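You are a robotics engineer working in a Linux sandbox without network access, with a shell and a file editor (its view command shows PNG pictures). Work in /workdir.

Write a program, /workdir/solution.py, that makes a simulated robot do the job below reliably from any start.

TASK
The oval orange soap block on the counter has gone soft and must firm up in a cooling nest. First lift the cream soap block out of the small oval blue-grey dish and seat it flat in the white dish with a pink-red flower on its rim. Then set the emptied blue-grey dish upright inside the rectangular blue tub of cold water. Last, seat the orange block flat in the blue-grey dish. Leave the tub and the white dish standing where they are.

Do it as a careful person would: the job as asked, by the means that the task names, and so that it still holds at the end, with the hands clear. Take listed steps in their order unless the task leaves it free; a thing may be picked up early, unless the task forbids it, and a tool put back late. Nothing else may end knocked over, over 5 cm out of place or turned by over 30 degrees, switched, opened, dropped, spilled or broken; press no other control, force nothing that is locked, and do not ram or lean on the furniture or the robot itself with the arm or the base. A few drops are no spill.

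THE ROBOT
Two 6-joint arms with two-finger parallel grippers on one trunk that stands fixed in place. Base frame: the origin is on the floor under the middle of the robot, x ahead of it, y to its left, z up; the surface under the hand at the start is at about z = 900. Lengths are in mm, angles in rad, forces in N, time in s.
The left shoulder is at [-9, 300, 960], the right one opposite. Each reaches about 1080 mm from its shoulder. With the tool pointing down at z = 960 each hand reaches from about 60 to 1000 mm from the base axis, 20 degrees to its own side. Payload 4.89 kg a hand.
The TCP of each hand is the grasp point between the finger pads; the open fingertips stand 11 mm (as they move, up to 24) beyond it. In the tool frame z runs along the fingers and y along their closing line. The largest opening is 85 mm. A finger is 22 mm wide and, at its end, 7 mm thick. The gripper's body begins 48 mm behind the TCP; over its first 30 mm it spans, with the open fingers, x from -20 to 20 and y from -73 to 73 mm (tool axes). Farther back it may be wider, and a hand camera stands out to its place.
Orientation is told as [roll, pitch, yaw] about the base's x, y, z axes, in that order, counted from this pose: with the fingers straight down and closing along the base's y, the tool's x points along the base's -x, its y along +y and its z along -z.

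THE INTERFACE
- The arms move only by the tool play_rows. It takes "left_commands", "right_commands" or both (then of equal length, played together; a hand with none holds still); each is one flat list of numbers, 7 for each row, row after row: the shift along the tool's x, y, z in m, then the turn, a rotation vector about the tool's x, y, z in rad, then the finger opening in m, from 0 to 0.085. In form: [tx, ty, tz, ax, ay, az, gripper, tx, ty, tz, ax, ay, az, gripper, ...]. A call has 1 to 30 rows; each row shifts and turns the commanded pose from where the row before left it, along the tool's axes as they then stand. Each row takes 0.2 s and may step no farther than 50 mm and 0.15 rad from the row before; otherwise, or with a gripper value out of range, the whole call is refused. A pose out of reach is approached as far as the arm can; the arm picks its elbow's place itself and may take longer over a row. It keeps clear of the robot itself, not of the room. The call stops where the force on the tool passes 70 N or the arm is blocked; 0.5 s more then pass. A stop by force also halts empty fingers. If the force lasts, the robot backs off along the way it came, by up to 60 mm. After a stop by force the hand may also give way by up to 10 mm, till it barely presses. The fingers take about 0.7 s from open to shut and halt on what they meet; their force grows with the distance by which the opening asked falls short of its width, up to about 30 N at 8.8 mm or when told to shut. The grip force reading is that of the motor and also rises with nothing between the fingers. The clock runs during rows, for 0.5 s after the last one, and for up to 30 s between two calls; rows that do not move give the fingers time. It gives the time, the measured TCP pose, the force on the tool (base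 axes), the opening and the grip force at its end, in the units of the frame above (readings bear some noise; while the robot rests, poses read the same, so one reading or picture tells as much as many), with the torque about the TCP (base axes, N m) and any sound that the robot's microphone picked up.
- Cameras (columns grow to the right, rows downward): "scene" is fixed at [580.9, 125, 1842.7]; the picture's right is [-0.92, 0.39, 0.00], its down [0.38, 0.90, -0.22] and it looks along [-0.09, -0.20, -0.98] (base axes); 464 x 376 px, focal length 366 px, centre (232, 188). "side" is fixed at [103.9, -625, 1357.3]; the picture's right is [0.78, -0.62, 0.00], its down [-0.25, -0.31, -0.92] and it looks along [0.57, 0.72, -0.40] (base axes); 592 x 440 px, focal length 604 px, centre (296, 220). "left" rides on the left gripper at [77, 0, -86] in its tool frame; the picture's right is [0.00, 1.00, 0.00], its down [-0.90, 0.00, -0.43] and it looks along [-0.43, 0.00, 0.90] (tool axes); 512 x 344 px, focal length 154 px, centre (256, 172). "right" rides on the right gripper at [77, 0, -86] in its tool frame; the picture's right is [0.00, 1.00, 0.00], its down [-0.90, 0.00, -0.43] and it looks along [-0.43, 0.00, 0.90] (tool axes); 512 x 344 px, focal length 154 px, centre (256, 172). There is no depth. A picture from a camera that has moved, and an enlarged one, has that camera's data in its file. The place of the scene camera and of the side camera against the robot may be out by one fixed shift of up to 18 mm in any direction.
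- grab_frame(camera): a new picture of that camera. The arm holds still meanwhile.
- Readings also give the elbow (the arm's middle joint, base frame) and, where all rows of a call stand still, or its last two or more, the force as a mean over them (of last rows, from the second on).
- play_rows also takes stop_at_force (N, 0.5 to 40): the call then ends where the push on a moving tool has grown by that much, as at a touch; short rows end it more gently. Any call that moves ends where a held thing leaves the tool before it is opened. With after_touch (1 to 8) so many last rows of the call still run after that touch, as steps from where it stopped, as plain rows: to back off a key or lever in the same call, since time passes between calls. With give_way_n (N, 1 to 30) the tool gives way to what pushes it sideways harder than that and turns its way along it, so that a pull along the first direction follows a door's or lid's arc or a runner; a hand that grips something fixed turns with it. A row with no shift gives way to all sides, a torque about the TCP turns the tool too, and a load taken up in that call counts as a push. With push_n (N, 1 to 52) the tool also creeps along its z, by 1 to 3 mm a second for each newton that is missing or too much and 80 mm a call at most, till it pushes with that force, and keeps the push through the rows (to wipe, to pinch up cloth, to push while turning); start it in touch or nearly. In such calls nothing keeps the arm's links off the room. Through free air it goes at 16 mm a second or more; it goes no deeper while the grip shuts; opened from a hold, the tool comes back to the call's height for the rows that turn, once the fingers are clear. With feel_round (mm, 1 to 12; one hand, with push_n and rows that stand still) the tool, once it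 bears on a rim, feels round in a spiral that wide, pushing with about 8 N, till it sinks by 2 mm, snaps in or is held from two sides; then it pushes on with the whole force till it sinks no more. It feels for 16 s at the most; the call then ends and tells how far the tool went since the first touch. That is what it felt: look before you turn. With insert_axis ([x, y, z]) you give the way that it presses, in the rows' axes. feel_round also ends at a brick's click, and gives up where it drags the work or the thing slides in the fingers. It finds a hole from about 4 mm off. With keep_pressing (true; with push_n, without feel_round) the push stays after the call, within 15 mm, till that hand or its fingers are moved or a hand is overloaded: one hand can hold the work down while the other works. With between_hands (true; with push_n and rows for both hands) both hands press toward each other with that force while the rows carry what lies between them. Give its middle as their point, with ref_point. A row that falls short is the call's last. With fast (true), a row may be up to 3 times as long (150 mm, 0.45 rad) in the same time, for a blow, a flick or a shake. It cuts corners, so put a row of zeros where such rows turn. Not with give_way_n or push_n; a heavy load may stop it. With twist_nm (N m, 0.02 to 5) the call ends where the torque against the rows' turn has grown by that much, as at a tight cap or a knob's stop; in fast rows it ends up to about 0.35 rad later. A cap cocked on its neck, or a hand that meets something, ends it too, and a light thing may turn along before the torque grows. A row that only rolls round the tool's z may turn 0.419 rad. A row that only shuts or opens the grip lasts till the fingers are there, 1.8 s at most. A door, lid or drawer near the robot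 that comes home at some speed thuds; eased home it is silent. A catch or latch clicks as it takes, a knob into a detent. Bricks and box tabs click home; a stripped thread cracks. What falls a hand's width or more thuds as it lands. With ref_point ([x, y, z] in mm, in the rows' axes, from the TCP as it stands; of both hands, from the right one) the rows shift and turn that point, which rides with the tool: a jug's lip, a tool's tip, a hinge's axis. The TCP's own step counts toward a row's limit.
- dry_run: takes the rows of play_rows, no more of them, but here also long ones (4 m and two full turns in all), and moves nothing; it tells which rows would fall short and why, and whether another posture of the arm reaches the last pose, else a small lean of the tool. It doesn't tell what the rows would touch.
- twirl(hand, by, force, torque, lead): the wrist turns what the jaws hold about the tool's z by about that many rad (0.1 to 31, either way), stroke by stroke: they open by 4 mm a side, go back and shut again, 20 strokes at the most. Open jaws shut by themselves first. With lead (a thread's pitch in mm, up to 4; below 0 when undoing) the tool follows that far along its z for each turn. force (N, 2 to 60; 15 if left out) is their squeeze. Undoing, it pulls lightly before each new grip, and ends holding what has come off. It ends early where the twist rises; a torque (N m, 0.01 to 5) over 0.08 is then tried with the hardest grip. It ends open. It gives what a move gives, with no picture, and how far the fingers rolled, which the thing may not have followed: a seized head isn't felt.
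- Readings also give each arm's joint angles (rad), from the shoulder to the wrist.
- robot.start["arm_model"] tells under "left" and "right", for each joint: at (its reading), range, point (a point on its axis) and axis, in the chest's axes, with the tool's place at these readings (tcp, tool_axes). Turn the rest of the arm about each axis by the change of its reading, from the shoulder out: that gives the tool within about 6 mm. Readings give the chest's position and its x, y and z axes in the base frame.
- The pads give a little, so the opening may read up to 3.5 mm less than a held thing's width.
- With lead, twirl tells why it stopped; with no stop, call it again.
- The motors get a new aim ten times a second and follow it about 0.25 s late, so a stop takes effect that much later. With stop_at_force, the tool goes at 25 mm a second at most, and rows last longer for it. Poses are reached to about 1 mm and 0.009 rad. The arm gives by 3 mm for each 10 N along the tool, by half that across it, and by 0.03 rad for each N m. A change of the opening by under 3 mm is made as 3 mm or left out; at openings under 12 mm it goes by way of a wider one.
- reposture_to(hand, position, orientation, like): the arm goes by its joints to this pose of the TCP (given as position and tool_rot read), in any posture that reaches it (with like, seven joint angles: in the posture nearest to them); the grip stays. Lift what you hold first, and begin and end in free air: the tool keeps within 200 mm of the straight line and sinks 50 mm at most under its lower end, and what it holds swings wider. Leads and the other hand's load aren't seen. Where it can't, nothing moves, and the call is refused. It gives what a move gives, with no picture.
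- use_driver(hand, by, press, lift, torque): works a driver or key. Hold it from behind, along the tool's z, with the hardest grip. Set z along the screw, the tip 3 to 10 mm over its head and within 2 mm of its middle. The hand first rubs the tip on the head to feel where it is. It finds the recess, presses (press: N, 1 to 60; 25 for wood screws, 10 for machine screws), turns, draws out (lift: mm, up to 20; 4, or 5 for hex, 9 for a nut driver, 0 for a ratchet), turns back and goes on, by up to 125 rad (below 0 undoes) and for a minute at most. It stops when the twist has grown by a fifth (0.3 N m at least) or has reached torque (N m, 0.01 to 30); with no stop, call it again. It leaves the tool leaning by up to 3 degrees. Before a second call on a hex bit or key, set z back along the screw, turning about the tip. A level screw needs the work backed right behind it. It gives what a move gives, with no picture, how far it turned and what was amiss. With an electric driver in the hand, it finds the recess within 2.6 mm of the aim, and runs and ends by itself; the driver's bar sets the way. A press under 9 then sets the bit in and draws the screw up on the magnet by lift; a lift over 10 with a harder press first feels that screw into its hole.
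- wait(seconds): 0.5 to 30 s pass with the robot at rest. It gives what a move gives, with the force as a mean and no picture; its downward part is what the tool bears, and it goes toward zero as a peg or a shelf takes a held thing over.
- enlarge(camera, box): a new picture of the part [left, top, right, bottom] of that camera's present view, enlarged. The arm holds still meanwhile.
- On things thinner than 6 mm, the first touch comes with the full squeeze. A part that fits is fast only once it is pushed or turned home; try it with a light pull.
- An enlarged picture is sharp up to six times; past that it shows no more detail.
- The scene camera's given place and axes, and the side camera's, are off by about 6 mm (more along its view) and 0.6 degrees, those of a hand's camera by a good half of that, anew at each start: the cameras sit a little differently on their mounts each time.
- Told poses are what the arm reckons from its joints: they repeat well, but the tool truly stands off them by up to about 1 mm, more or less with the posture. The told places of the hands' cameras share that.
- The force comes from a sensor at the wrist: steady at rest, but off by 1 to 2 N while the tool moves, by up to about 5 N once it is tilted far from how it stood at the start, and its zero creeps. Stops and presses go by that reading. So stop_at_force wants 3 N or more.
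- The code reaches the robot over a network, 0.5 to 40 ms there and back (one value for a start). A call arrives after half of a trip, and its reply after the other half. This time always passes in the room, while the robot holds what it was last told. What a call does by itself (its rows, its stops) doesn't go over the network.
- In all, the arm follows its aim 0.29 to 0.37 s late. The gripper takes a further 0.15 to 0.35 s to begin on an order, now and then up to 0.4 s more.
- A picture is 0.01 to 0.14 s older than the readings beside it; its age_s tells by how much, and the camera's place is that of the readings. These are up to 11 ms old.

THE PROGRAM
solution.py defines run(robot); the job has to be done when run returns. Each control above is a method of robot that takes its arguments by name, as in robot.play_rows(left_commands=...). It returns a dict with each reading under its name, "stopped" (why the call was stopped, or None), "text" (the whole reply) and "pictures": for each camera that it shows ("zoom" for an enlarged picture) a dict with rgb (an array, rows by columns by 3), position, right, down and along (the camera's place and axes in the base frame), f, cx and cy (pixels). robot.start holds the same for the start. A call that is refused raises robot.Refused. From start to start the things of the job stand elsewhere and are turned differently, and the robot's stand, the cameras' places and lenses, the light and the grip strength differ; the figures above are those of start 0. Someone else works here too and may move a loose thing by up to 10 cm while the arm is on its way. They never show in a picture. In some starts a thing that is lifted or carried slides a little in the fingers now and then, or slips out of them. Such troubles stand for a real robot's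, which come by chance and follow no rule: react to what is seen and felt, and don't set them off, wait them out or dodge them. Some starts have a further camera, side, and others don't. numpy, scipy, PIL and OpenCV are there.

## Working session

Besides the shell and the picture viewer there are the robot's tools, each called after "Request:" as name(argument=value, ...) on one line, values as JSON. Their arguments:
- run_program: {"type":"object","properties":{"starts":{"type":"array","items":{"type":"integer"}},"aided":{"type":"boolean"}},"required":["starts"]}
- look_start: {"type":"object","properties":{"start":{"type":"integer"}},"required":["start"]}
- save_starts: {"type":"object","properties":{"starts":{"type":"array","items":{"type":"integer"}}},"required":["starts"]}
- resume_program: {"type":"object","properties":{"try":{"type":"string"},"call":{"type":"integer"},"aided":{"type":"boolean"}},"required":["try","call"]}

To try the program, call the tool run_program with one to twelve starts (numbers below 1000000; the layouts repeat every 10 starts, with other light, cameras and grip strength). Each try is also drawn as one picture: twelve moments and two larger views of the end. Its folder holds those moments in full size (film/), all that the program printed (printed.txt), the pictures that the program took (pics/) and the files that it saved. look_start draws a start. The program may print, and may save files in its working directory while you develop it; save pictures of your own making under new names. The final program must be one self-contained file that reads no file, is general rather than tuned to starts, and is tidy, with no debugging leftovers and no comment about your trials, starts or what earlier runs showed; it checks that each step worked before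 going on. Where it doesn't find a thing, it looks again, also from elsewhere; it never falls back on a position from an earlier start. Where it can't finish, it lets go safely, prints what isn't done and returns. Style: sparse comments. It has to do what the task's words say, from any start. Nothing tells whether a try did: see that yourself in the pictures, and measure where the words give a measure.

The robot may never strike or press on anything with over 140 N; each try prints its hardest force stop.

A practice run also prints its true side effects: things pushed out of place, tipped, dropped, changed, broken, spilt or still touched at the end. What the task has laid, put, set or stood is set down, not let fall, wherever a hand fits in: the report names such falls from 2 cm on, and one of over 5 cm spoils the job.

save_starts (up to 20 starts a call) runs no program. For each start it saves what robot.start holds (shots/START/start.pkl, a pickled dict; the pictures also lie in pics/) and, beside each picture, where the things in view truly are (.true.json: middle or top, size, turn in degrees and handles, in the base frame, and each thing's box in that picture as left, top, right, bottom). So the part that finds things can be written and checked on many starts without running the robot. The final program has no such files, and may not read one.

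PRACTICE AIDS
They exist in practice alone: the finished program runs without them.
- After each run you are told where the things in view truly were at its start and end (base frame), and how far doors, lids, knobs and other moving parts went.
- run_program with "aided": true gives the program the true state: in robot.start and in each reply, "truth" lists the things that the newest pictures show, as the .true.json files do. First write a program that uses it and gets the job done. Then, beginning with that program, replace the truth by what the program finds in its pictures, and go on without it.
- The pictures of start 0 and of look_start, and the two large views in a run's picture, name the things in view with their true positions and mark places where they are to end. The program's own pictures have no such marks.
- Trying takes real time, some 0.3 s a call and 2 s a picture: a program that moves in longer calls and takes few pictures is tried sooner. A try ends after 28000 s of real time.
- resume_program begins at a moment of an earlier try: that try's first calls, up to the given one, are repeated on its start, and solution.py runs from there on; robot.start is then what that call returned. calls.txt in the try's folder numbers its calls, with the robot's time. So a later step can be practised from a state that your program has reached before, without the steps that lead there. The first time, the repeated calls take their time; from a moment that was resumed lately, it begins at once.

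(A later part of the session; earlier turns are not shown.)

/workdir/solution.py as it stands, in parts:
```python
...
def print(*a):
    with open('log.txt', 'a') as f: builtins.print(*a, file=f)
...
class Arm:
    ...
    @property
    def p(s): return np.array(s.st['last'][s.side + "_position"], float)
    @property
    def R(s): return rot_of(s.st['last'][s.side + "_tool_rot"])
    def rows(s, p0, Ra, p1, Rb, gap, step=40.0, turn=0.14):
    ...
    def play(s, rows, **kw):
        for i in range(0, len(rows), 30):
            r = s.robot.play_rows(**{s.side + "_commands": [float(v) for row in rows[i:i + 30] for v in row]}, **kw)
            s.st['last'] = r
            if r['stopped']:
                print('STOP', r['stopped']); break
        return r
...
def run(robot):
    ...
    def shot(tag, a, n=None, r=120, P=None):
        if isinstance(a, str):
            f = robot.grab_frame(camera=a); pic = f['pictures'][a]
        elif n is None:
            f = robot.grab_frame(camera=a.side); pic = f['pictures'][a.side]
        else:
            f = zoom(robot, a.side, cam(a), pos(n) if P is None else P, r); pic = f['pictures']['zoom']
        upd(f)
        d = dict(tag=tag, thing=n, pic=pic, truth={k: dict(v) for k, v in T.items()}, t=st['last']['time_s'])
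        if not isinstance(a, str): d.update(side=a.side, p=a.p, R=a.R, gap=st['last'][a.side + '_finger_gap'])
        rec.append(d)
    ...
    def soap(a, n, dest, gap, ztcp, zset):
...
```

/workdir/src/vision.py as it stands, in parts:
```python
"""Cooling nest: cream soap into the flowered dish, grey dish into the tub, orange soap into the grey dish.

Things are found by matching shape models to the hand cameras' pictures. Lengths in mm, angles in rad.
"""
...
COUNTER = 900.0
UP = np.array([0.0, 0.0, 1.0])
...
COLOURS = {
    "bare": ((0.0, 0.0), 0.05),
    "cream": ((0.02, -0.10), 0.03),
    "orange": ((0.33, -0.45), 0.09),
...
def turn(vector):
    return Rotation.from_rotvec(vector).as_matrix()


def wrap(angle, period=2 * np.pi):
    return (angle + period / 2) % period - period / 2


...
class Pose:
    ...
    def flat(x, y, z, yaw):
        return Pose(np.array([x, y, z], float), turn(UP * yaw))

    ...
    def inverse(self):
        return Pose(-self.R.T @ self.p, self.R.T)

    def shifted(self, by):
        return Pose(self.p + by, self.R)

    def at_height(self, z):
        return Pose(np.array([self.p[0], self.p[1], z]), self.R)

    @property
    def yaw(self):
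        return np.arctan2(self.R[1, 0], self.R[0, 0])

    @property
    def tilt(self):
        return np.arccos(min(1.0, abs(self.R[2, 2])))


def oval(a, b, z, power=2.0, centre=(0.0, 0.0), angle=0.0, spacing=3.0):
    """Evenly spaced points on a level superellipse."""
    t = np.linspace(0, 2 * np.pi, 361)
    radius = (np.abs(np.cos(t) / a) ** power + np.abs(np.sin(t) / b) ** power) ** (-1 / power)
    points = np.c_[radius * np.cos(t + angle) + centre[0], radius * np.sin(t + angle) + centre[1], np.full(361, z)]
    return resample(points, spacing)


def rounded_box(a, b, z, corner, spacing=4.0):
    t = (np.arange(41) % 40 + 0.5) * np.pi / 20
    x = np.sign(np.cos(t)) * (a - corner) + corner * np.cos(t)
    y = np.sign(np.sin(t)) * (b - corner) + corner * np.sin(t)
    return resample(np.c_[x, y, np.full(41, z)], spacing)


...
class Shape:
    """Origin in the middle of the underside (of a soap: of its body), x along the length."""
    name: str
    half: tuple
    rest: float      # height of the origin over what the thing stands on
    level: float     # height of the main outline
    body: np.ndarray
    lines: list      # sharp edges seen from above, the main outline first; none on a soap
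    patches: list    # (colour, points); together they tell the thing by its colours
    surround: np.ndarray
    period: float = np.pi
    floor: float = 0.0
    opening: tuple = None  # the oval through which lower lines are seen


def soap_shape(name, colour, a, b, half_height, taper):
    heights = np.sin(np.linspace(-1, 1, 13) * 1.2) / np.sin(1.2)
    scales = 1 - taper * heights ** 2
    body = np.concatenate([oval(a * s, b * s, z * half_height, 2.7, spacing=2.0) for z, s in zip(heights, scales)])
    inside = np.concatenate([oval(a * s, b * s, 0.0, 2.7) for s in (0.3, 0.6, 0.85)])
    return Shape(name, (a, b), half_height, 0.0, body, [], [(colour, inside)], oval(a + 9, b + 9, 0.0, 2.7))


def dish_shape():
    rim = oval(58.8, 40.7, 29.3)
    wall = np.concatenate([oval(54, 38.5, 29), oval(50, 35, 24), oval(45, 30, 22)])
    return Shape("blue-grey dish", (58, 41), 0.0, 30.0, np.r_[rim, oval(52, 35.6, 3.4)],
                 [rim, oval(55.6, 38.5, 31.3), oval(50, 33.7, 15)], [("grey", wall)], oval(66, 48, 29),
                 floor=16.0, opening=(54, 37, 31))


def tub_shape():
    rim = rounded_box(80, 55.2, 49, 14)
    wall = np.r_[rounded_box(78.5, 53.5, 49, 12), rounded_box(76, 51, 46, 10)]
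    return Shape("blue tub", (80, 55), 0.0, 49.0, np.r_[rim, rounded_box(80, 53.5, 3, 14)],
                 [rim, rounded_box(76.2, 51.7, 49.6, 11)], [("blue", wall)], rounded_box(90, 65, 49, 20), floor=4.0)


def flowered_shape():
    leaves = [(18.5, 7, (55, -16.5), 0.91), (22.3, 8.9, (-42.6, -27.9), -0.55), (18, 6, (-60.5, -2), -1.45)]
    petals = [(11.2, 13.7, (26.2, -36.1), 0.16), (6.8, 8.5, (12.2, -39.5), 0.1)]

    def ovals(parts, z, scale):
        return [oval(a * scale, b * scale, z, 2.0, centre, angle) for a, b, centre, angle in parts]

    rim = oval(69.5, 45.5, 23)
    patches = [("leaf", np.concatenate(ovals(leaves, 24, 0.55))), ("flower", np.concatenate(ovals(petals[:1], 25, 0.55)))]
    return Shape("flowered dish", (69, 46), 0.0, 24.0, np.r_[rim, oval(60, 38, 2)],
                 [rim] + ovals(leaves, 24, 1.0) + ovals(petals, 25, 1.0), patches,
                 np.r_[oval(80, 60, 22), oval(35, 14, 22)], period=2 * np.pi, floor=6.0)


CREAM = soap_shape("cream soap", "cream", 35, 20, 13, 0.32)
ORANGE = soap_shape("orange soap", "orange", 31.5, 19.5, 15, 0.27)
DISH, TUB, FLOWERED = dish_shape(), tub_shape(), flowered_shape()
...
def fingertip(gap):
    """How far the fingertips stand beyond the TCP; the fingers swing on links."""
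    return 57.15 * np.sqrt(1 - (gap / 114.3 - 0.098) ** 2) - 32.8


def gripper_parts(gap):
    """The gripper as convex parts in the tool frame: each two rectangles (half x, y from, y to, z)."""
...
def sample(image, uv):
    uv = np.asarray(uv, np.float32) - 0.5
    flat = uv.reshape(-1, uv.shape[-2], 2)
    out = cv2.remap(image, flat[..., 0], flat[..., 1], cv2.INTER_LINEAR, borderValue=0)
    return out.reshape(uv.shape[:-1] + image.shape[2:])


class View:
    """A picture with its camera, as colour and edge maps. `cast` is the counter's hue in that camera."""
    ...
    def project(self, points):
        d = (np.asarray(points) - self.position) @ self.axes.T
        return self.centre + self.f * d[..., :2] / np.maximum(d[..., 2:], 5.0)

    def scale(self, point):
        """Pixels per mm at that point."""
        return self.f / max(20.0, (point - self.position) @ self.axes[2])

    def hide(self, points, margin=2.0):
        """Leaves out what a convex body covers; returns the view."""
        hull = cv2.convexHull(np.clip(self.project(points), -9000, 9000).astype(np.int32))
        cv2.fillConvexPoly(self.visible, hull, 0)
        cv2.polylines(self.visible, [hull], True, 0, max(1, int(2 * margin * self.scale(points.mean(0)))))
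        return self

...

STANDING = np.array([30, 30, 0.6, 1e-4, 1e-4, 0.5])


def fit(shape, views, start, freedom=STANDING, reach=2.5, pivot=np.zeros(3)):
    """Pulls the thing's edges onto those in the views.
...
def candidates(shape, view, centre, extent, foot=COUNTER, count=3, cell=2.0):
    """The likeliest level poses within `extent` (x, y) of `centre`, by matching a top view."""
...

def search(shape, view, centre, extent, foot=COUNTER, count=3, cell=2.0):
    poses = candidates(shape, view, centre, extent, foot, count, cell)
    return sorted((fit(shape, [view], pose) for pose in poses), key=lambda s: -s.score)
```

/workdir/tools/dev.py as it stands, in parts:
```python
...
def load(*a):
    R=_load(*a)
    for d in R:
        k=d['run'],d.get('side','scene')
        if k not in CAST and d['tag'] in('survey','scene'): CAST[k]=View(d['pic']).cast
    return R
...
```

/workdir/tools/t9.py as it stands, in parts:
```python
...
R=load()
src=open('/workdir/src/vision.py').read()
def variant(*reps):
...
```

View /workdir/out/a.png

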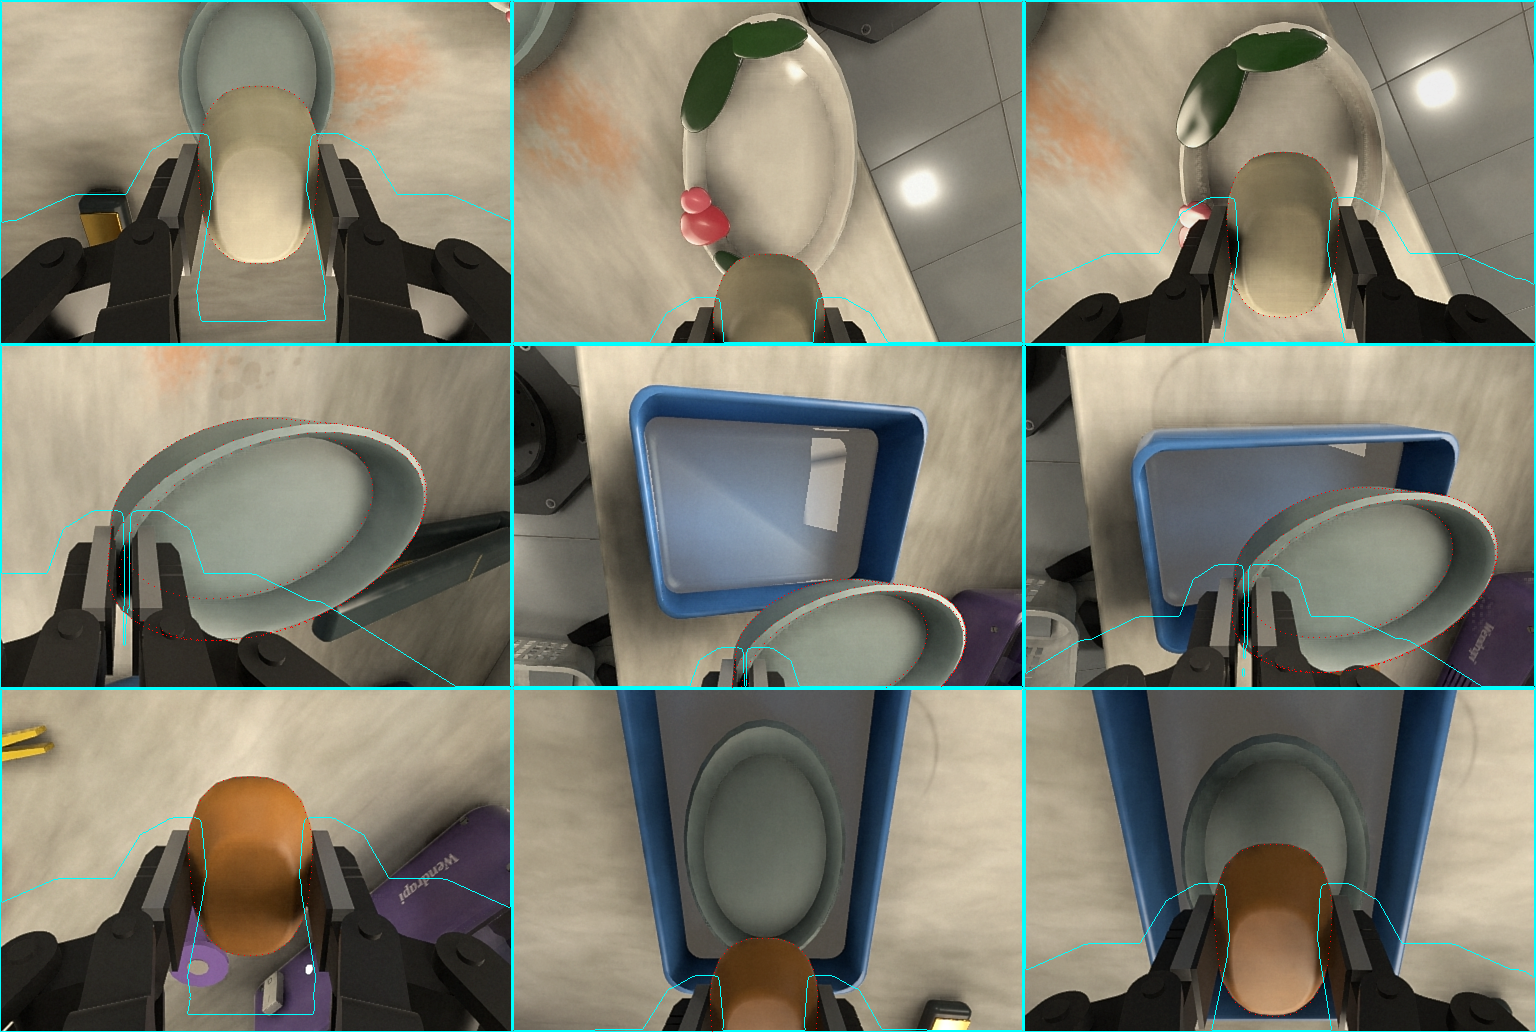

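```bash
cd /workdir; python - <<'E'
s=open('src/vision.py').read()
s=s.replace('''    surround: np.ndarray
    period''','''    surround: np.ndarray
    enough: float    # the score from which a match counts
    period''')
s=s.replace("oval(a + 9, b + 9, 0.0, 2.7))","oval(a + 9, b + 9, 0.0, 2.7), 0.22)")
s=s.replace("oval(66, 48, 29),\n","oval(66, 48, 29), 0.12,\n")
s=s.replace("rounded_box(90, 65, 49, 20), floor","rounded_box(90, 65, 49, 20), 0.2, floor")
s=s.replace("oval(35, 14, 22)], period","oval(35, 14, 22)], 0.11, period")
s=s.replace('''    "bare": ((0.0, 0.0), 0.05),
''','')
s=s.replace('''STANDING = np.array([30, 30, 0.6, 1e-4, 1e-4, 0.5])
''','''STANDING = np.array([30, 30, 0.6, 1e-4, 1e-4, 0.5])
LOOSE = np.array([30, 30, 15, 0.3, 0.3, 0.5])
''')
s=s.replace('''    @property
    def yaw(self):''','''    def backed(self, distance):
        return self.shifted(-distance * self.R[:, 2])

    def differs(self, other, shift, angle):
        turned = Rotation.from_matrix(self.R.T @ other.R).magnitude()
        return np.linalg.norm(self.p - other.p) > shift or turned > angle

    @property
    def yaw(self):''')
a=s.index('def search(')
s=s[:a]+'''def search(shape, view, centre, extent, foot=COUNTER, count=3, cell=2.0):
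    poses = candidates(shape, view, centre, extent, foot, count, cell)
    return sorted((fit(shape, [view], pose) for pose in poses), key=lambda s: -s.score)


def fit_askew(shape, views, level):
    """The best pose near a level one for a thing that may be propped up on something."""
    ray = views[0].position - level.p
    starts = [Pose(level.p + ray * lift / ray[2], level.R @ turn([roll, pitch, 0]))
              for lift in (6, 20) for roll, pitch in ((0, 0), (0.35, 0), (-0.35, 0), (0, 0.35), (0, -0.35))]
    return max((fit(shape, views, start, LOOSE, 4.0) for start in starts), key=lambda s: s.score)


class Clutter:
    """Tells where something else may stand: nowhere along a ray that ends on the bare counter."""

    def __init__(self):
        self.records = []

    def add(self, view, things):
        bare = (np.linalg.norm(view.hue, axis=2) < 0.1) & (view.light > -1.0) & (view.visible > 0)
        bare = cv2.morphologyEx(bare.astype(np.uint8), cv2.MORPH_OPEN, np.ones((3, 3)))
        outlines, _ = cv2.findContours(bare, cv2.RETR_EXTERNAL, cv2.CHAIN_APPROX_SIMPLE)
        if not outlines:
            return
        counter = cv2.fillConvexPoly(np.zeros_like(bare), cv2.convexHull(max(outlines, key=cv2.contourArea)), 1)
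        visible = view.visible.copy()
        for shape, pose in things.items():
            view.hide(pose @ shape.body, 7.0)
        taken = cv2.morphologyEx(counter * (1 - bare) * view.visible, cv2.MORPH_OPEN, np.ones((3, 3)))
        self.records.append((view, visible, cv2.dilate(taken, np.ones((5, 5)))))

    def count(self, points):
        """How many of the points may lie in something."""
        free, taken = np.zeros((2, len(points)), bool)
        for view, visible, occupied in self.records:
            uv = view.project(points)
            seen, hit = sample(visible, uv) > 0.5, sample(occupied, uv) > 0.5
            free |= seen & ~hit
            taken |= seen & hit
        return np.sum(taken & ~free)
'''
open('src/vision.py','w').write(s)
E
cat > src/job.py <<'E'


# ---------------------------------------------------------------- robot

DOWN = np.diag([-1.0, 1.0, -1.0])
WIDE_OPEN = 85.0
LOOK_HEIGHT = COUNTER + 130     # of the TCP, for close looks and for travel
SURVEY_HEIGHT = COUNTER + 290
CARRY_HEIGHT = COUNTER + 85     # of a carried thing's lowest point


def tool_pose(position, roll=0.0, pitch=0.0, yaw=0.0):
    return Pose(np.array(position, float), Rotation.from_euler("xyz", [roll, pitch, yaw]).as_matrix() @ DOWN)


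def tool_angles(pose):
    return Rotation.from_matrix(pose.R @ DOWN).as_euler("xyz")


class Camera:
    def __init__(self, robot, name):
        self.robot, self.name = robot, name
        self.first = View(robot.start["pictures"][name])
        self.cast = self.first.cast

    def picture(self, point=None, radius=None):
        """The whole picture, or the part about a point as the camera stood at the start."""
        if point is None:
            return self.robot.grab_frame(camera=self.name)["pictures"][self.name]
        size = np.array(self.first.visible.shape[::-1])
        half = np.clip(radius * self.first.scale(point) * np.array([1.25, 1.0]), 16, size / 2)
        middle = np.clip(self.first.project(point), half, size - half)
        box = [int(v) for v in np.r_[middle - half, middle + half]]
        return self.robot.enlarge(camera=self.name, box=box)["pictures"]["zoom"]

    def look(self, point=None, radius=None):
        return View(self.picture(point, radius), self.cast)


class Hand(Camera):
    """An arm with its gripper and camera."""

    def __init__(self, robot, side):
        super().__init__(robot, side)
        self.reading = robot.start
        self.first_pose = self.pose
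        self.side = 1 if side == "left" else -1
        self.opening = WIDE_OPEN
        self.correction = np.zeros(3)   # of the camera's place, in the tool frame
        self.calibrated = False
        self.load = None                # (shape, pose in the tool frame)

    @property
    def pose(self):
        return tool_pose(self.reading[self.name + "_position"], *self.reading[self.name + "_tool_rot"])

    @property
    def gap(self):
        return self.reading[self.name + "_finger_gap"]

    @property
    def holding(self):
        return self.load is not None and self.gap > self.opening + 2.5

    def look(self, point=None, radius=None, past_load=True):
        if point is not None:
            point = self.first_pose @ (self.pose.inverse() @ point)
        view = View(self.picture(point, radius), self.cast, self.pose.R @ self.correction)
        for part in gripper_parts(self.gap):
            view.hide(self.pose @ part)
        if self.load and past_load:
            shape, held = self.load
            view.hide(self.pose @ held @ shape.body, 4.0)
        return view

    def play(self, rows, **options):
        """False if the rows were cut short."""
        for i in range(0, len(rows), 30):
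            commands = [float(v) for row in rows[i:i + 30] for v in (*row, self.opening / 1000)]
            self.reading = self.robot.play_rows(**{self.name + "_commands": commands}, **options)
            if self.reading["stopped"]:
                return False
        return True

    def grip(self, opening):
        self.opening = opening
        self.play([np.zeros(6)])

    def move(self, goal, step=35.0, **options):
        """The load, or else the TCP, goes in a straight line; the wrist turns by way of its middle."""
        start = self.pose
        if not start.differs(goal, 0.5, 0.008):
            return True
        point = self.load[1].p if self.load else np.zeros(3)
        ends, angles = np.array([start @ point, goal @ point]), np.array([tool_angles(start), tool_angles(goal)])
        count = int(max(np.linalg.norm(ends[1] - ends[0]) / step, np.abs(angles[1] - angles[0]).sum() / 0.13)) + 1
        rows = []
        for share in np.arange(1, count + 1) / count:
            pose = tool_pose([1 - share, share] @ ends, *[1 - share, share] @ angles)
            pose = pose.shifted(-pose.R @ point)
            change = start.inverse() @ pose
            rows.append(np.r_[change.p / 1000, Rotation.from_matrix(change.R).as_rotvec()])
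            start = pose
        return self.play(rows, **options)

    def feel(self, goal, step=5.0, force=4.0):
        """Moves until something is touched; returns how far short of the goal that was."""
        self.move(goal, step, stop_at_force=force)
        return np.linalg.norm(self.pose.p - goal.p)

    def travel(self, goal):
        if self.pose.p[2] < LOOK_HEIGHT - 5:
            self.move(self.pose.at_height(LOOK_HEIGHT), 20.0)
        if not self.load:
            self.opening = WIDE_OPEN
        self.move(goal)

    def withdraw(self):
        self.move(self.pose.backed(45), 10.0)

    def park(self):
        self.travel(tool_pose([430, 380 * self.side, SURVEY_HEIGHT]))


# ---------------------------------------------------------------- grasps

@dataclass(eq=False)
class Grasp:
    tool: Pose           # in the thing's frame
    opening: float
    squeeze: float
    release: float
    slack: np.ndarray    # how the thing may shift and turn in the fingers
    aside: float = 0.0   # it is set down this far along its length, to leave room for a finger
    penalty: float = 0.0


def soap_grasps(soap):
    length, width = 2 * np.array(soap.half)
    for yaw in (0, np.pi):
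        yield Grasp(tool_pose([0, 0, 13.5], yaw=yaw), width + 8, width - 7, width + 5,
                    np.array([6, 1, 4, 0.08, 0.3, 0.04]))
        yield Grasp(tool_pose([0, 0, 7], yaw=yaw + np.pi / 2), length + 8, length - 7, length + 6,
                    np.array([1, 5, 4, 0.3, 0.08, 0.08]), penalty=12.0)


def rim_grasps():
    """A pinch on either end of the dish, leaning as its wall does so that it hangs level."""
    for end in (-1, 1):
        for yaw in (-np.pi / 2, np.pi / 2):
            tip = Pose(np.array([52.0 * end, 0, 18.3]), turn([0, 0.26 * end, 0]) @ tool_pose([0, 0, 0], yaw=yaw).R)
            yield Grasp(tip.backed(fingertip(20)), 20, 0, 14, np.array([2, 4, 4, 0.25, 0.15, 0.15]), aside=-10.0 * end)


GRASPS = {CREAM: list(soap_grasps(CREAM)), ORANGE: list(soap_grasps(ORANGE)), DISH: list(rim_grasps())}


def gripper_points(gap):
    """Points spread through the gripper and its camera."""
    camera = np.array([[x, y, z] for z in (-65, -110) for y in (-25, 25) for x in (55, 100)], float)
    shares = [np.c_[1 - s, s] for s in (np.linspace(0, 1, n) for n in (3, 4, 4))]
    return np.concatenate([np.einsum("ia,jb,kc,abcd->ijkd", *shares, part.reshape(2, 2, 2, 3)).reshape(-1, 3)
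                           for part in gripper_parts(gap) + [camera]])


def seat(thing, vessel, grasp, yaw):
    """Where the thing is to lie, in the vessel's frame."""
    return Pose.flat(grasp.aside * np.cos(yaw), 0, vessel.floor + thing.rest, yaw)


# ---------------------------------------------------------------- job

class Failure(Exception):
    pass


STEPS = [(CREAM, FLOWERED, [DISH]), (DISH, TUB, []), (ORANGE, DISH, [TUB])]   # thing, vessel, what else is near
COUNTER_MIDDLE, COUNTER_EXTENT = np.array([600.0, 0.0, COUNTER]), (300, 650)


class Job:
    def __init__(self, robot):
        self.scene = Camera(robot, "scene")
        self.hands = Hand(robot, "left"), Hand(robot, "right")
        self.hand = self.hands[0]
        self.known = {}
        self.clutter = Clutter()
        self.done = []

    # ------------------------------------------------------------ finding

    def use(self, y):
        """Works with the hand on that side; the other one makes way."""
        self.hand, other = self.hands if y > 0 else self.hands[::-1]
        other.park()

    def ground(self, shape, point):
        """The height of what a thing would stand on there."""
        floors = [pose.p[2] + vessel.floor for vessel, pose in self.known.items()
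                  if vessel.floor and vessel.half[0] > shape.half[0]
                  and np.all(np.abs(pose.inverse() @ point)[:2] < 0.55 * np.array(vessel.half))]
        return max(floors, default=COUNTER)

    def match(self, shape, view, point, extent):
        """The thing near that point, level on its ground unless it clearly lies askew."""
        foot = self.ground(shape, point)
        level = search(shape, view, point[:2], (extent, extent), foot)[0]
        if self.ground(shape, level.pose.p) != foot:
            foot = self.ground(shape, level.pose.p)
            level = search(shape, view, level.pose.p[:2], (20, 20), foot)[0]
        askew = fit_askew(shape, [view], level.pose)
        if askew.score > 1.2 * level.score and askew.pose.differs(level.pose, 6.0, 0.2):
            return askew
        level.pose = Pose.flat(*level.pose.p[:2], foot + shape.rest, level.pose.yaw)
        return level

    def spot(self, camera, shape, wide):
        """Picks out the likeliest places in a whole picture and makes sure in enlargements."""
        for rough in search(shape, wide, COUNTER_MIDDLE[:2], COUNTER_EXTENT, count=5, cell=3.0)[:3]:
            if rough.score > 0.02:
                seen = self.match(shape, camera.look(rough.pose.p, shape.half[0] + 60), rough.pose.p, 40)
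                if seen.score >= shape.enough:
                    self.known[shape] = seen.pose
                    return True
        return False

    def find(self, shape):
        """Looks over the whole counter, from one place after another."""
        hand = self.hand
        for y in (None, 230, 0, 400, -200):
            if y is not None:
                hand.travel(tool_pose([500, y * hand.side, SURVEY_HEIGHT], pitch=-0.2))
            if any(self.spot(camera, shape, camera.look()) for camera in (hand, self.scene)):
                return
        raise Failure(f"the {shape.name} is not to be seen")

    def survey(self):
        views = {}
        for hand in self.hands:
            hand.travel(tool_pose([500, 230 * hand.side, SURVEY_HEIGHT], pitch=-0.2))
            hand.cast = None
            hand.cast = hand.look().cast
            views[hand] = hand.look()
        views[self.scene] = self.scene.look()
        for shape in (TUB, FLOWERED, DISH, CREAM, ORANGE):
            cameras = self.hands if shape in (FLOWERED, DISH, CREAM) else self.hands[::-1]
            if not any(self.spot(camera, shape, views[camera]) for camera in (*cameras, self.scene)):
                self.use(cameras[0].side)
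                self.find(shape)
        for hand in self.hands:
            self.clutter.add(views[hand], self.known)

    def locate(self, shape):
        """Measures the thing from close above, going after it if it is not where it was."""
        hand = self.hand
        for _ in range(6):
            guess = self.known[shape].p
            above = tool_pose([guess[0], guess[1], LOOK_HEIGHT])
            if hand.pose.differs(above, 25.0, 0.1):
                hand.travel(above)
            view = hand.look(guess, shape.half[0] + 65)
            seen = self.match(shape, view, guess, 60)
            if seen.score < shape.enough:
                self.find(shape)
                continue
            self.known[shape] = seen.pose
            if np.linalg.norm((seen.pose.p - guess)[:2]) > 30:
                continue
            if seen.pose.tilt > 1e-3:
                hand.move(tool_pose(above.p, yaw=-1.2 * hand.side))
                seen = fit_askew(shape, [view, hand.look(guess, shape.half[0] + 65)], Pose.flat(*seen.pose.p, seen.pose.yaw))
                self.known[shape] = seen.pose
            if seen.score >= shape.enough:
                return seen.pose
        raise Failure(f"the {shape.name} cannot be made out")

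    def calibrate(self, shape):
        """Finds where the hand's camera really sits from looks at one thing with the wrist turned."""
        hand = self.hand
        for _ in range(3):
            if hand.calibrated:
                return
            pose = self.locate(shape)
            foot = self.ground(shape, pose.p) + shape.rest
            system, seen = [], []
            for yaw, back in ((0, 0), (np.pi / 2, 30), (-np.pi / 2, 30)):
                hand.travel(tool_pose([pose.p[0] - back, pose.p[1], LOOK_HEIGHT], yaw=yaw))
                view = hand.look(pose.p, shape.half[0] + 45)
                level = search(shape, view, pose.p[:2], (24, 24), foot)[0]
                seen.append(fit(shape, [view], level.pose, STANDING + [0, 0, 15, 0, 0, 0], 4.0).pose.p - foot * UP)
                system.append(np.c_[-hand.pose.R, np.eye(3)[:, :2]])
            system, seen = np.concatenate(system), np.concatenate(seen)
            solution = np.linalg.lstsq(system, seen, rcond=None)[0]
            if np.linalg.norm(hand.correction + solution[:3]) < 18:
                hand.correction = hand.correction + solution[:3]
                hand.calibrated = np.abs(system @ solution - seen).max() < 2.5

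    def recheck(self, shape):
        """Where the thing is now, if still about where it was; a part of it in view will do."""
        pose = self.known[shape]
        view = self.hand.look(pose.p, shape.half[0] + 45)
        seen = fit(shape, [view], pose, STANDING if pose.tilt < 1e-3 else STANDING + [0, 0, 2, 0.03, 0.03, 0])
        rival = search(shape, view, pose.p[:2], (40, 40), pose.p[2] - shape.rest, 2)[0]
        if rival.score > 1.2 * seen.score and np.linalg.norm(rival.pose.p - seen.pose.p) > 4:
            self.known[shape] = rival.pose if rival.score >= shape.enough else pose
            return None
        return seen.pose if seen.score >= 0.6 * shape.enough else None

    # ------------------------------------------------------------ handling

    def crowding(self, tool, opening, thing):
        """How much the gripper would be in the way of other things there."""
        points = tool @ gripper_points(opening)
        cost = 2.0 * self.clutter.count(points)
        for shape, pose in self.known.items():
            if shape is not thing:
                top = pose @ (shape.lines[0] if shape.lines else shape.body)
                apart = np.linalg.norm(points[:, None, :2] - top[None, :, :2], axis=2)
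                below = np.clip((top[None, :, 2] - points[:, None, 2]) / 8, 0, 1)
                cost += (np.clip(4 - apart, 0, 3) * below).max(1).sum()
        return cost

    def plan(self, thing, vessel, tried):
        """The grasp, and the thing's yaw in the vessel, that leave most room and strain the wrist least."""
        def cost(tool, opening):
            yaw = abs(tool_angles(tool)[2])
            return self.crowding(tool, opening, thing) + yaw ** 2 + 500 * max(0, yaw - 2.1) - 6 * tool.R[0, 2] + 10 * tool.tilt

        options = [(cost(self.known[thing] @ grasp.tool, grasp.opening) + grasp.penalty + 15 * tried.count(grasp)
                    + cost(self.known[vessel] @ seat(thing, vessel, grasp, yaw) @ grasp.tool, grasp.release), grasp, yaw)
                   for grasp in GRASPS[thing] for yaw in (0.0, np.pi)]
        return min(options, key=lambda option: option[0])

    def pick(self, thing, grasp):
        """True with the thing in the fingers, False if the grasp didn't work, None if the thing has moved."""
        hand = self.hand
        pose = self.known[thing]
        tool = pose @ grasp.tool
        hand.opening = grasp.opening
        hand.move(tool.backed(45).at_height(max(LOOK_HEIGHT, tool.p[2] + 60)))
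        for goal in (tool.backed(45), tool):
            short = hand.feel(goal)
            seen = self.recheck(thing)
            moved = seen is None or seen.differs(pose, 4.5, 0.12)
            if moved or short > 4:
                if goal is tool:
                    hand.withdraw()
                return None if moved else False
        hand.load = thing, hand.pose.inverse() @ pose
        hand.grip(grasp.squeeze)
        if hand.holding and hand.gap < grasp.release - 1:
            return True
        self.let_go(grasp)
        return False

    def let_go(self, grasp):
        hand = self.hand
        thing, held = hand.load
        self.known[thing] = hand.pose @ held
        hand.load = None
        hand.grip(grasp.release)
        hand.withdraw()

    def check_load(self, grasp):
        """Sees how the thing lies in the fingers; False if it has gone."""
        hand = self.hand
        if hand.holding:
            thing, held = hand.load
            pose = hand.pose @ held
            view = hand.look(pose.p, thing.half[0] + 35, past_load=False)
            pivot = grasp.tool @ (18 * UP)
            starts = [pose] + [pose @ Pose(pivot - R @ pivot, R) for R in (turn(grasp.tool.R[:, 1] * a) for a in (-0.3, 0.3))]
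            fits = [fit(thing, [view], start, grasp.slack, 4.0, pivot) for start in starts]
            seen = max(fits, key=lambda s: s.score * (1.15 if s is fits[0] else 1.0))
            if seen.score > 0.6 * thing.enough and seen.pose.differs(pose, 3.0, 0.08):
                hand.load = thing, hand.pose.inverse() @ seen.pose
        return hand.holding

    def over(self, goal, height):
        """The tool's pose that has the load straight over its goal, its lowest point at that height."""
        thing, held = self.hand.load
        return goal.shifted(UP * (height - (goal @ thing.body)[:, 2].min())) @ held.inverse()

    def lift(self):
        hand = self.hand
        thing, held = hand.load
        pose = hand.pose @ held
        if (pose @ thing.body)[:, 2].min() < CARRY_HEIGHT - 4:
            hand.move(self.over(pose, CARRY_HEIGHT), 12.0)

    def place(self, vessel, grasp, yaw):
        """Carries the load to the vessel and sets it down in it; False if it is lost on the way."""
        hand = self.hand
        thing = hand.load[0]
        place = seat(thing, vessel, grasp, yaw)
        self.lift()
        for _ in range(5):
            if not self.check_load(grasp):
                return False
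            self.lift()
            hand.move(self.over(self.known[vessel] @ place, CARRY_HEIGHT), 22.0)
            if hand.holding and self.lower(vessel, grasp, place):
                return True
            if hand.holding:
                self.lift()
        raise Failure(f"the {thing.name} does not go into the {vessel.name}")

    def lower(self, vessel, grasp, place):
        """Goes down in stages, checking load and vessel; True once the load rests on the vessel's floor."""
        hand = self.hand
        for stage in range(5):
            if not self.check_load(grasp):
                return False
            seen = self.recheck(vessel)
            if seen is None or seen.differs(self.known[vessel], 15.0, 0.3):
                self.lift()
                if hand.holding:
                    self.locate(vessel)
                return False
            if seen.differs(self.known[vessel], 4.0, 0.1):
                self.known[vessel] = seen
            goal = self.known[vessel] @ place
            hover = self.over(goal, self.known[vessel].p[2] + vessel.level + 14)
            if not hand.pose.differs(hover, 2.0, 0.04):
                break
            if hand.feel(hover) > 4:
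                return False
        tool = goal @ hand.load[1].inverse()
        if hand.feel(tool.shifted(10 * UP), force=3.5) > 4:
            return False
        hand.feel(tool.shifted(-6 * UP), 2.0, 3.5)
        return hand.holding and hand.pose.p[2] < tool.p[2] + 5.5

    def seated(self, thing, vessel):
        pose = self.known[vessel].inverse() @ self.known[thing]
        room = np.array(vessel.half) - thing.half if thing is DISH else (9, 7)
        return (np.all(np.abs(pose.p[:2]) < room) and abs(wrap(pose.yaw, np.pi)) < 0.35
                and abs(pose.p[2] - vessel.floor - thing.rest) < 5 and self.known[thing].tilt < 0.15)

    def verify(self, thing, vessel):
        self.locate(vessel)
        self.locate(thing)
        return self.seated(thing, vessel)

    def transfer(self, thing, vessel, near):
        hand = self.hand
        self.calibrate(TUB if vessel is DISH else vessel)
        tried = []
        for _ in range(10):
            for shape in sorted([thing, vessel, *near], key=lambda s: -s.half[0]):
                self.locate(shape)
                if shape in (thing, vessel):
                    self.clutter.add(hand.look(), self.known)
            cost, grasp, yaw = self.plan(thing, vessel, tried)
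            if self.seated(thing, vessel) and cost > 25:
                return
            start = self.known[thing]
            picked = self.pick(thing, grasp)
            if picked is False:
                tried.append(grasp)
            if not picked:
                continue
            try:
                placed = self.place(vessel, grasp, yaw)
            except Failure:
                self.put_back(start)
                raise
            finally:
                self.let_go(grasp)
            if placed and self.verify(thing, vessel):
                return
        raise Failure(f"the {thing.name} could not be seated in the {vessel.name}")

    def put_back(self, pose):
        hand = self.hand
        if hand.holding:
            self.lift()
            hand.move(self.over(pose, CARRY_HEIGHT), 22.0)
            hand.feel(pose.shifted(-6 * UP) @ hand.load[1].inverse(), 3.0, 3.5)

    def work(self):
        self.survey()
        for step in STEPS:
            self.use(self.known[step[1]].p[1])
            self.transfer(*step)
            self.done.append(step)
        for step in STEPS[::-1]:
            self.use(self.known[step[1]].p[1])
            if not self.verify(*step[:2]):
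                self.done.remove(step)
                self.transfer(*step)
                self.done.append(step)


def run(robot):
    job = Job(robot)
    try:
        job.work()
    except (Failure, robot.Refused) as reason:
        print("Stopped:", reason)
    for hand in job.hands:
        hand.park()
    for step in STEPS:
        print("Done:" if step in job.done else "NOT done:", step[0].name, "into the", step[1].name)
E
cat > src/shim.py <<'E'


# ======================= development shim (not part of the final program)
import pickle as _pk, time as _time, traceback as _tb
_N = {CREAM: 'milk soap bar', ORANGE: 'honey soap bar', DISH: 'soap dish', TUB: 'tablet tub', FLOWERED: 'flower dish'}
_S = dict(t=0.0, truth={}, rec=[], stack=[], job=None)
def _log(*a):
    with open('log.txt', 'a') as f: print('%6.1f' % _S['t'], ' ' * len(_S['stack']), *a, file=f)
def _f(x):
    if isinstance(x, Pose): return '[%.1f %.1f %.1f y%.1f t%.1f]' % (*x.p, np.degrees(x.yaw), np.degrees(x.tilt))
    if isinstance(x, Shape): return x.name.split()[0]
    if isinstance(x, Sighting): return '%s s%.2f e%.2f c%.2f v%.2f' % (_f(x.pose), x.score, x.edge, x.colour, x.seen)
    if isinstance(x, Grasp): return 'G%d' % [g.index(x) for g in GRASPS.values() if x in g][0]
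    if isinstance(x, (tuple, list)): return '(' + ' '.join(_f(y) for y in x) + ')'
    if isinstance(x, np.ndarray): return str(x.round(1))
    if isinstance(x, Camera): return x.name
    if isinstance(x, View): return 'V'
    if isinstance(x, float): return '%.1f' % x
    return str(x)
def _true(sh):
    t = _S['truth'].get(_N[sh])
    if not t: return None
    c = np.array(t.get('centre', t.get('top')), float)
    return c, t['yaw'] + (90 if sh in (DISH, FLOWERED) else 0), t.get('tilt', 0), t['at']
def _err(sh, pose):
    t = _true(sh)
    if t is None or pose is None: return ''
    c = pose @ (UP * {DISH: 14.3, TUB: 4, FLOWERED: 6}.get(sh, 0))
    return 'ERR %s y%.1f tt%d%s' % ((c - t[0]).round(1), np.degrees(wrap(pose.yaw - np.radians(t[1]), sh.period)), t[2], '' if t[3] == len(_S['rec']) else ' (old)')
class _Robot:
    def __init__(s, r): s.r, s.start, s.Refused = r, r.start, r.Refused
    def __getattr__(s, name):
        def call(**kw):
            r = getattr(s.r, name)(**kw)
            _S['t'] = r.get('time_s', _S['t'])
            if r.get('stopped'): _log('STOP', r['stopped'][:40], _S['job'].hand.name, r[_S['job'].hand.name + '_position'], r[_S['job'].hand.name + '_force'])
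            if 'heard' in r.get('text', '') or 'sound' in r.get('text', ''): _log('SOUND', [l for l in r['text'].split('\n') if 'heard' in l or 'sound' in l])
            if name in ('grab_frame', 'enlarge'):
                for t in r.get('truth', []): _S['truth'][t['name']] = dict(t, at=len(_S['rec']) + 1)
                job = _S['job']; cam = kw['camera']
                d = dict(tag='/'.join(_S['stack']), cam=cam, pic=r['pictures']['zoom' if name == 'enlarge' else cam], zoom=name == 'enlarge', t=_S['t'], truth={k: dict(v) for k, v in _S['truth'].items()},
                         known={k.name: (v.p, v.R) for k, v in job.known.items()}, cast=job.scene.cast)
                for h in job.hands:
                    if h.name == cam: d.update(side=cam, p=h.pose.p, R=h.pose.R, gap=h.gap, corr=h.correction.copy(), cast=h.cast, load=h.load and (h.load[0].name, h.load[1].p, h.load[1].R))
                _S['rec'].append(d)
            return r
        return call
def _wrap(cls, name, after):
    fn = getattr(cls, name)
    def w(self, *a, **k):
        _S['stack'].append(name + ''.join(':' + _f(x) for x in a if isinstance(x, Shape)))
        try: r = fn(self, *a, **k)
        finally: _S['stack'].pop()
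        extra = after(self, a, r)
        if extra is not None: _log('#%d' % (len(_S['rec']) - 1), name, _f([x for x in a if isinstance(x, (Shape, Camera, Grasp))]), '->', _f(r), extra)
        return r
    setattr(cls, name, w)
_wrap(Job, 'match', lambda s, a, r: _err(a[0], r.pose))
_wrap(Job, 'locate', lambda s, a, r: _err(a[0], r) if r.tilt > 1e-3 else None)
_wrap(Job, 'recheck', lambda s, a, r: _err(a[0], r) + ' known ' + _err(a[0], s.known[a[0]]))
_wrap(Job, 'calibrate', lambda s, a, r: _f(s.hand.correction) + str(s.hand.calibrated))
_wrap(Job, 'check_load', lambda s, a, r: 'gap %.1f ' % s.hand.gap + _f(s.hand.pose @ s.hand.load[1]) + _err(s.hand.load[0], s.hand.pose @ s.hand.load[1]))
for _n in ('plan', 'pick', 'lower', 'place', 'verify', 'find', 'transfer', 'put_back'):
    _wrap(Job, _n, lambda s, a, r: 'gap %.1f ' % s.hand.gap + _f(s.hand.pose.p) + _f(tool_angles(s.hand.pose)))
_wrap(Job, 'spot', lambda s, a, r: None if r else '')
_init = Job.__init__
def _i(self, robot): _S['job'] = self; _init(self, robot)
Job.__init__ = _i
_run = run
def run(robot):
    try: _run(_Robot(robot))
    except Exception: _log(_tb.format_exc()); raise
    finally:
        _log('END cpu %.0f' % _time.process_time()); _pk.dump(_S['rec'], open('rec.pkl', 'wb'))
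E
cat > build.sh <<'E'
#!/bin/sh
cd /workdir
if [ "$1" = final ]; then cat src/vision.py src/job.py > solution.py; else cat src/vision.py src/job.py src/shim.py $1 > solution.py; fi
python -c "import solution" && rm -rf __pycache__
E
chmod +x build.sh; ./build.sh; df -h /workdir | tail -1; du -sh runs
```

```text
/dev/vda        252G  1.9G   80G   3% /
434M	runs
```

Request:
run_program(starts=[0,8], aided=true)

```text
start 0: the program ran to its end; ended at 180 s after 154 calls; force stops 0; side effects: none; picture: runs/007_start0/film.png
truly, at the start (base frame, mm): milk soap bar middle [580.0, 20.0, 929.0], turned 178.0 degrees; flower dish top [631.0, 224.0, 906.0], turned 108.0 degrees; soap dish middle [580.0, 20.0, 914.0], turned 90.0 degrees; tablet tub top [691.0, -216.0, 904.0], turned 177.0 degrees; honey soap bar middle [618.0, -327.0, 915.0], turned 4.0 degrees; grey dish top [580.0, 20.0, 916.0], turned 90.0 degrees; laundry tablet tub middle [691.0, -216.0, 925.0], turned 177.0 degrees; clothes peg jaw middle [517.0, -448.0, 905.0], turned to -0.0 degrees (shut 0.0, open 11.0); clothes peg middle [522.0, -452.0, 905.0], turned -130.0 degrees; heated roller middle [802.0, -329.0, 973.0], turned -90.0 degrees; heated roller middle [679.0, -460.0, 929.0], turned -90.0 degrees; straightener top arm middle [773.0, -90.0, 945.0], turned to 9.0 degrees (shut 0.0, open 9.0); heated roller middle [802.0, -383.0, 973.0], turned -90.0 degrees; roller heater lid middle [828.0, -410.0, 1007.0], turned to -0.0 degrees (shut 0.0, open 100.0); heated roller middle [802.0, -437.0, 973.0], turned -90.0 degrees; clothes peg middle [552.0, -549.0, 905.0], turned -70.0 degrees
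truly, at the end (base frame, mm): milk soap bar middle [631.0, 224.0, 919.0], turned -161.0 degrees; flower dish top [631.0, 224.0, 906.0], turned 108.0 degrees; soap dish middle [701.0, -217.0, 918.0], turned 86.0 degrees; tablet tub top [691.0, -216.0, 904.0], turned 177.0 degrees; honey soap bar middle [700.0, -216.0, 935.0], turned -4.0 degrees; grey dish top [701.0, -217.0, 920.0], turned 86.0 degrees; clothes peg jaw middle [517.0, -448.0, 905.0], turned to -0.0 degrees (shut 0.0, open 11.0); clothes peg middle [522.0, -452.0, 905.0], turned -130.0 degrees; make-up sponge middle [569.0, 320.0, 914.0]; mask spatula middle [548.0, 520.0, 902.0], turned -85.0 degrees; clothes peg jaw middle [546.0, -551.0, 905.0], turned to -0.0 degrees (shut 0.0, open 11.0); clothes peg middle [552.0, -549.0, 905.0], turned -70.0 degrees; face powder compact lid middle [649.0, 440.0, 915.0], turned to -0.0 degrees (shut 0.0, open 150.0); mixing cup middle [569.0, 590.0, 935.0], turned -90.0 degrees; face powder compact middle [649.0, 440.0, 905.0], turned -78.0 degrees; heated roller middle [679.0, -460.0, 929.0], turned -90.0 degrees
truly, parts that move: clothes peg jaw turns from 0 (shut) to 11 (open) degrees: -0 at the start, -0 to -0 on the way, -0 at the end; straightener top arm turns from 0 (shut) to 9 (open) degrees: 9 at the start, 9 to 9 on the way, 9 at the end; roller heater lid turns from 0 (shut) to 100 (open) degrees: -0 at the start, -0 to -0 on the way, -0 at the end; make-up mirror head turns from -35 (shut) to 35 (open) degrees: 0 at the start, 0 to 0 on the way, 0 at the end; face powder compact lid turns from 0 (shut) to 150 (open) degrees: -0 at the start, -0 to -0 on the way, -0 at the end; clothes peg jaw turns from 0 (shut) to 11 (open) degrees: -0 at the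 start, -0 to -0 on the way, -0 at the end; clothes peg jaw turns from 0 (shut) to 11 (open) degrees: -0 at the start, -0 to -0 on the way, -0 at the end; make-up mirror switch turns from -7 (shut) to 7 (open) degrees: -7 at the start, -7 to -7 on the way, -7 at the end
Done: cream soap into the flowered dish
Done: blue-grey dish into the blue tub
Done: orange soap into the blue-grey dish

start 8: the program ran to its end; ended at 159 s after 140 calls; force stops 0; side effects: none; picture: runs/007_start8/film.png
truly, at the start (base frame, mm): milk soap bar middle [480.0, 120.0, 929.0], turned 178.0 degrees; flower dish top [438.0, 316.0, 906.0], turned -82.0 degrees; soap dish middle [480.0, 120.0, 914.0], turned 90.0 degrees; tablet tub top [441.0, -32.0, 904.0], turned -56.0 degrees; honey soap bar middle [548.0, -221.0, 915.0], turned 12.0 degrees; grey dish top [480.0, 120.0, 916.0], turned 90.0 degrees; make-up mirror head middle [769.0, 310.0, 1150.0], turned to 0.0 degrees (shut -35.0, open 35.0); heated roller middle [702.0, -229.0, 973.0], turned -90.0 degrees; heated roller middle [702.0, -283.0, 973.0], turned -90.0 degrees; roller heater lid middle [728.0, -310.0, 1007.0], turned to -0.0 degrees (shut 0.0, open 100.0); flowered soap dish middle [438.0, 316.0, 912.0], turned -82.0 degrees; heated roller middle [756.0, -229.0, 973.0], turned -90.0 degrees; heated roller middle [702.0, -337.0, 973.0], turned -90.0 degrees; heated roller middle [579.0, -360.0, 929.0], turned -90.0 degrees; laundry tablet tub middle [441.0, -32.0, 925.0], turned -56.0 degrees; make-up sponge middle [469.0, 420.0, 914.0]
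truly, at the end (base frame, mm): milk soap bar middle [439.0, 315.0, 919.0], turned -171.0 degrees; flower dish top [438.0, 316.0, 906.0], turned -82.0 degrees; soap dish middle [436.0, -25.0, 918.0], turned 34.0 degrees; tablet tub top [441.0, -32.0, 904.0], turned -56.0 degrees; honey soap bar middle [440.0, -23.0, 935.0], turned -45.0 degrees; grey dish top [436.0, -25.0, 920.0], turned 34.0 degrees; make-up sponge middle [469.0, 420.0, 914.0]; clothes peg middle [422.0, -352.0, 905.0], turned -130.0 degrees; clothes peg jaw middle [417.0, -348.0, 905.0], turned to -0.0 degrees (shut 0.0, open 11.0); flowered soap dish middle [438.0, 316.0, 912.0], turned -82.0 degrees; clothes peg middle [452.0, -449.0, 905.0], turned -70.0 degrees; clothes peg jaw middle [446.0, -451.0, 905.0], turned to -0.0 degrees (shut 0.0, open 11.0); heated roller middle [579.0, -360.0, 929.0], turned -90.0 degrees; face powder compact lid middle [549.0, 540.0, 915.0], turned to -0.0 degrees (shut 0.0, open 150.0); face powder compact middle [549.0, 540.0, 905.0], turned -78.0 degrees; heated roller middle [702.0, -391.0, 973.0], turned -90.0 degrees
truly, parts that move: make-up mirror head turns from -35 (shut) to 35 (open) degrees: 0 at the start, 0 to 0 on the way, 0 at the end; roller heater lid turns from 0 (shut) to 100 (open) degrees: -0 at the start, -0 to -0 on the way, -0 at the end; clothes peg jaw turns from 0 (shut) to 11 (open) degrees: -0 at the start, -0 to -0 on the way, -0 at the end; clothes peg jaw turns from 0 (shut) to 11 (open) degrees: -0 at the start, -0 to -0 on the way, -0 at the end; clothes peg jaw turns from 0 (shut) to 11 (open) degrees: -0 at the start, -0 to -0 on the way, -0 at the end; face powder compact lid turns from 0 (shut) to 150 (open) degrees: -0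 at the start, -0 to -0 on the way, -0 at the end; make-up mirror switch turns from -7 (shut) to 7 (open) degrees: -7 at the start, -7 to -7 on the way, -7 at the end; straightener top arm turns from 0 (shut) to 9 (open) degrees: 9 at the start, 9 to 9 on the way, 9 at the end
Done: cream soap into the flowered dish
Done: blue-grey dish into the blue tub
Done: orange soap into the blue-grey dish
```

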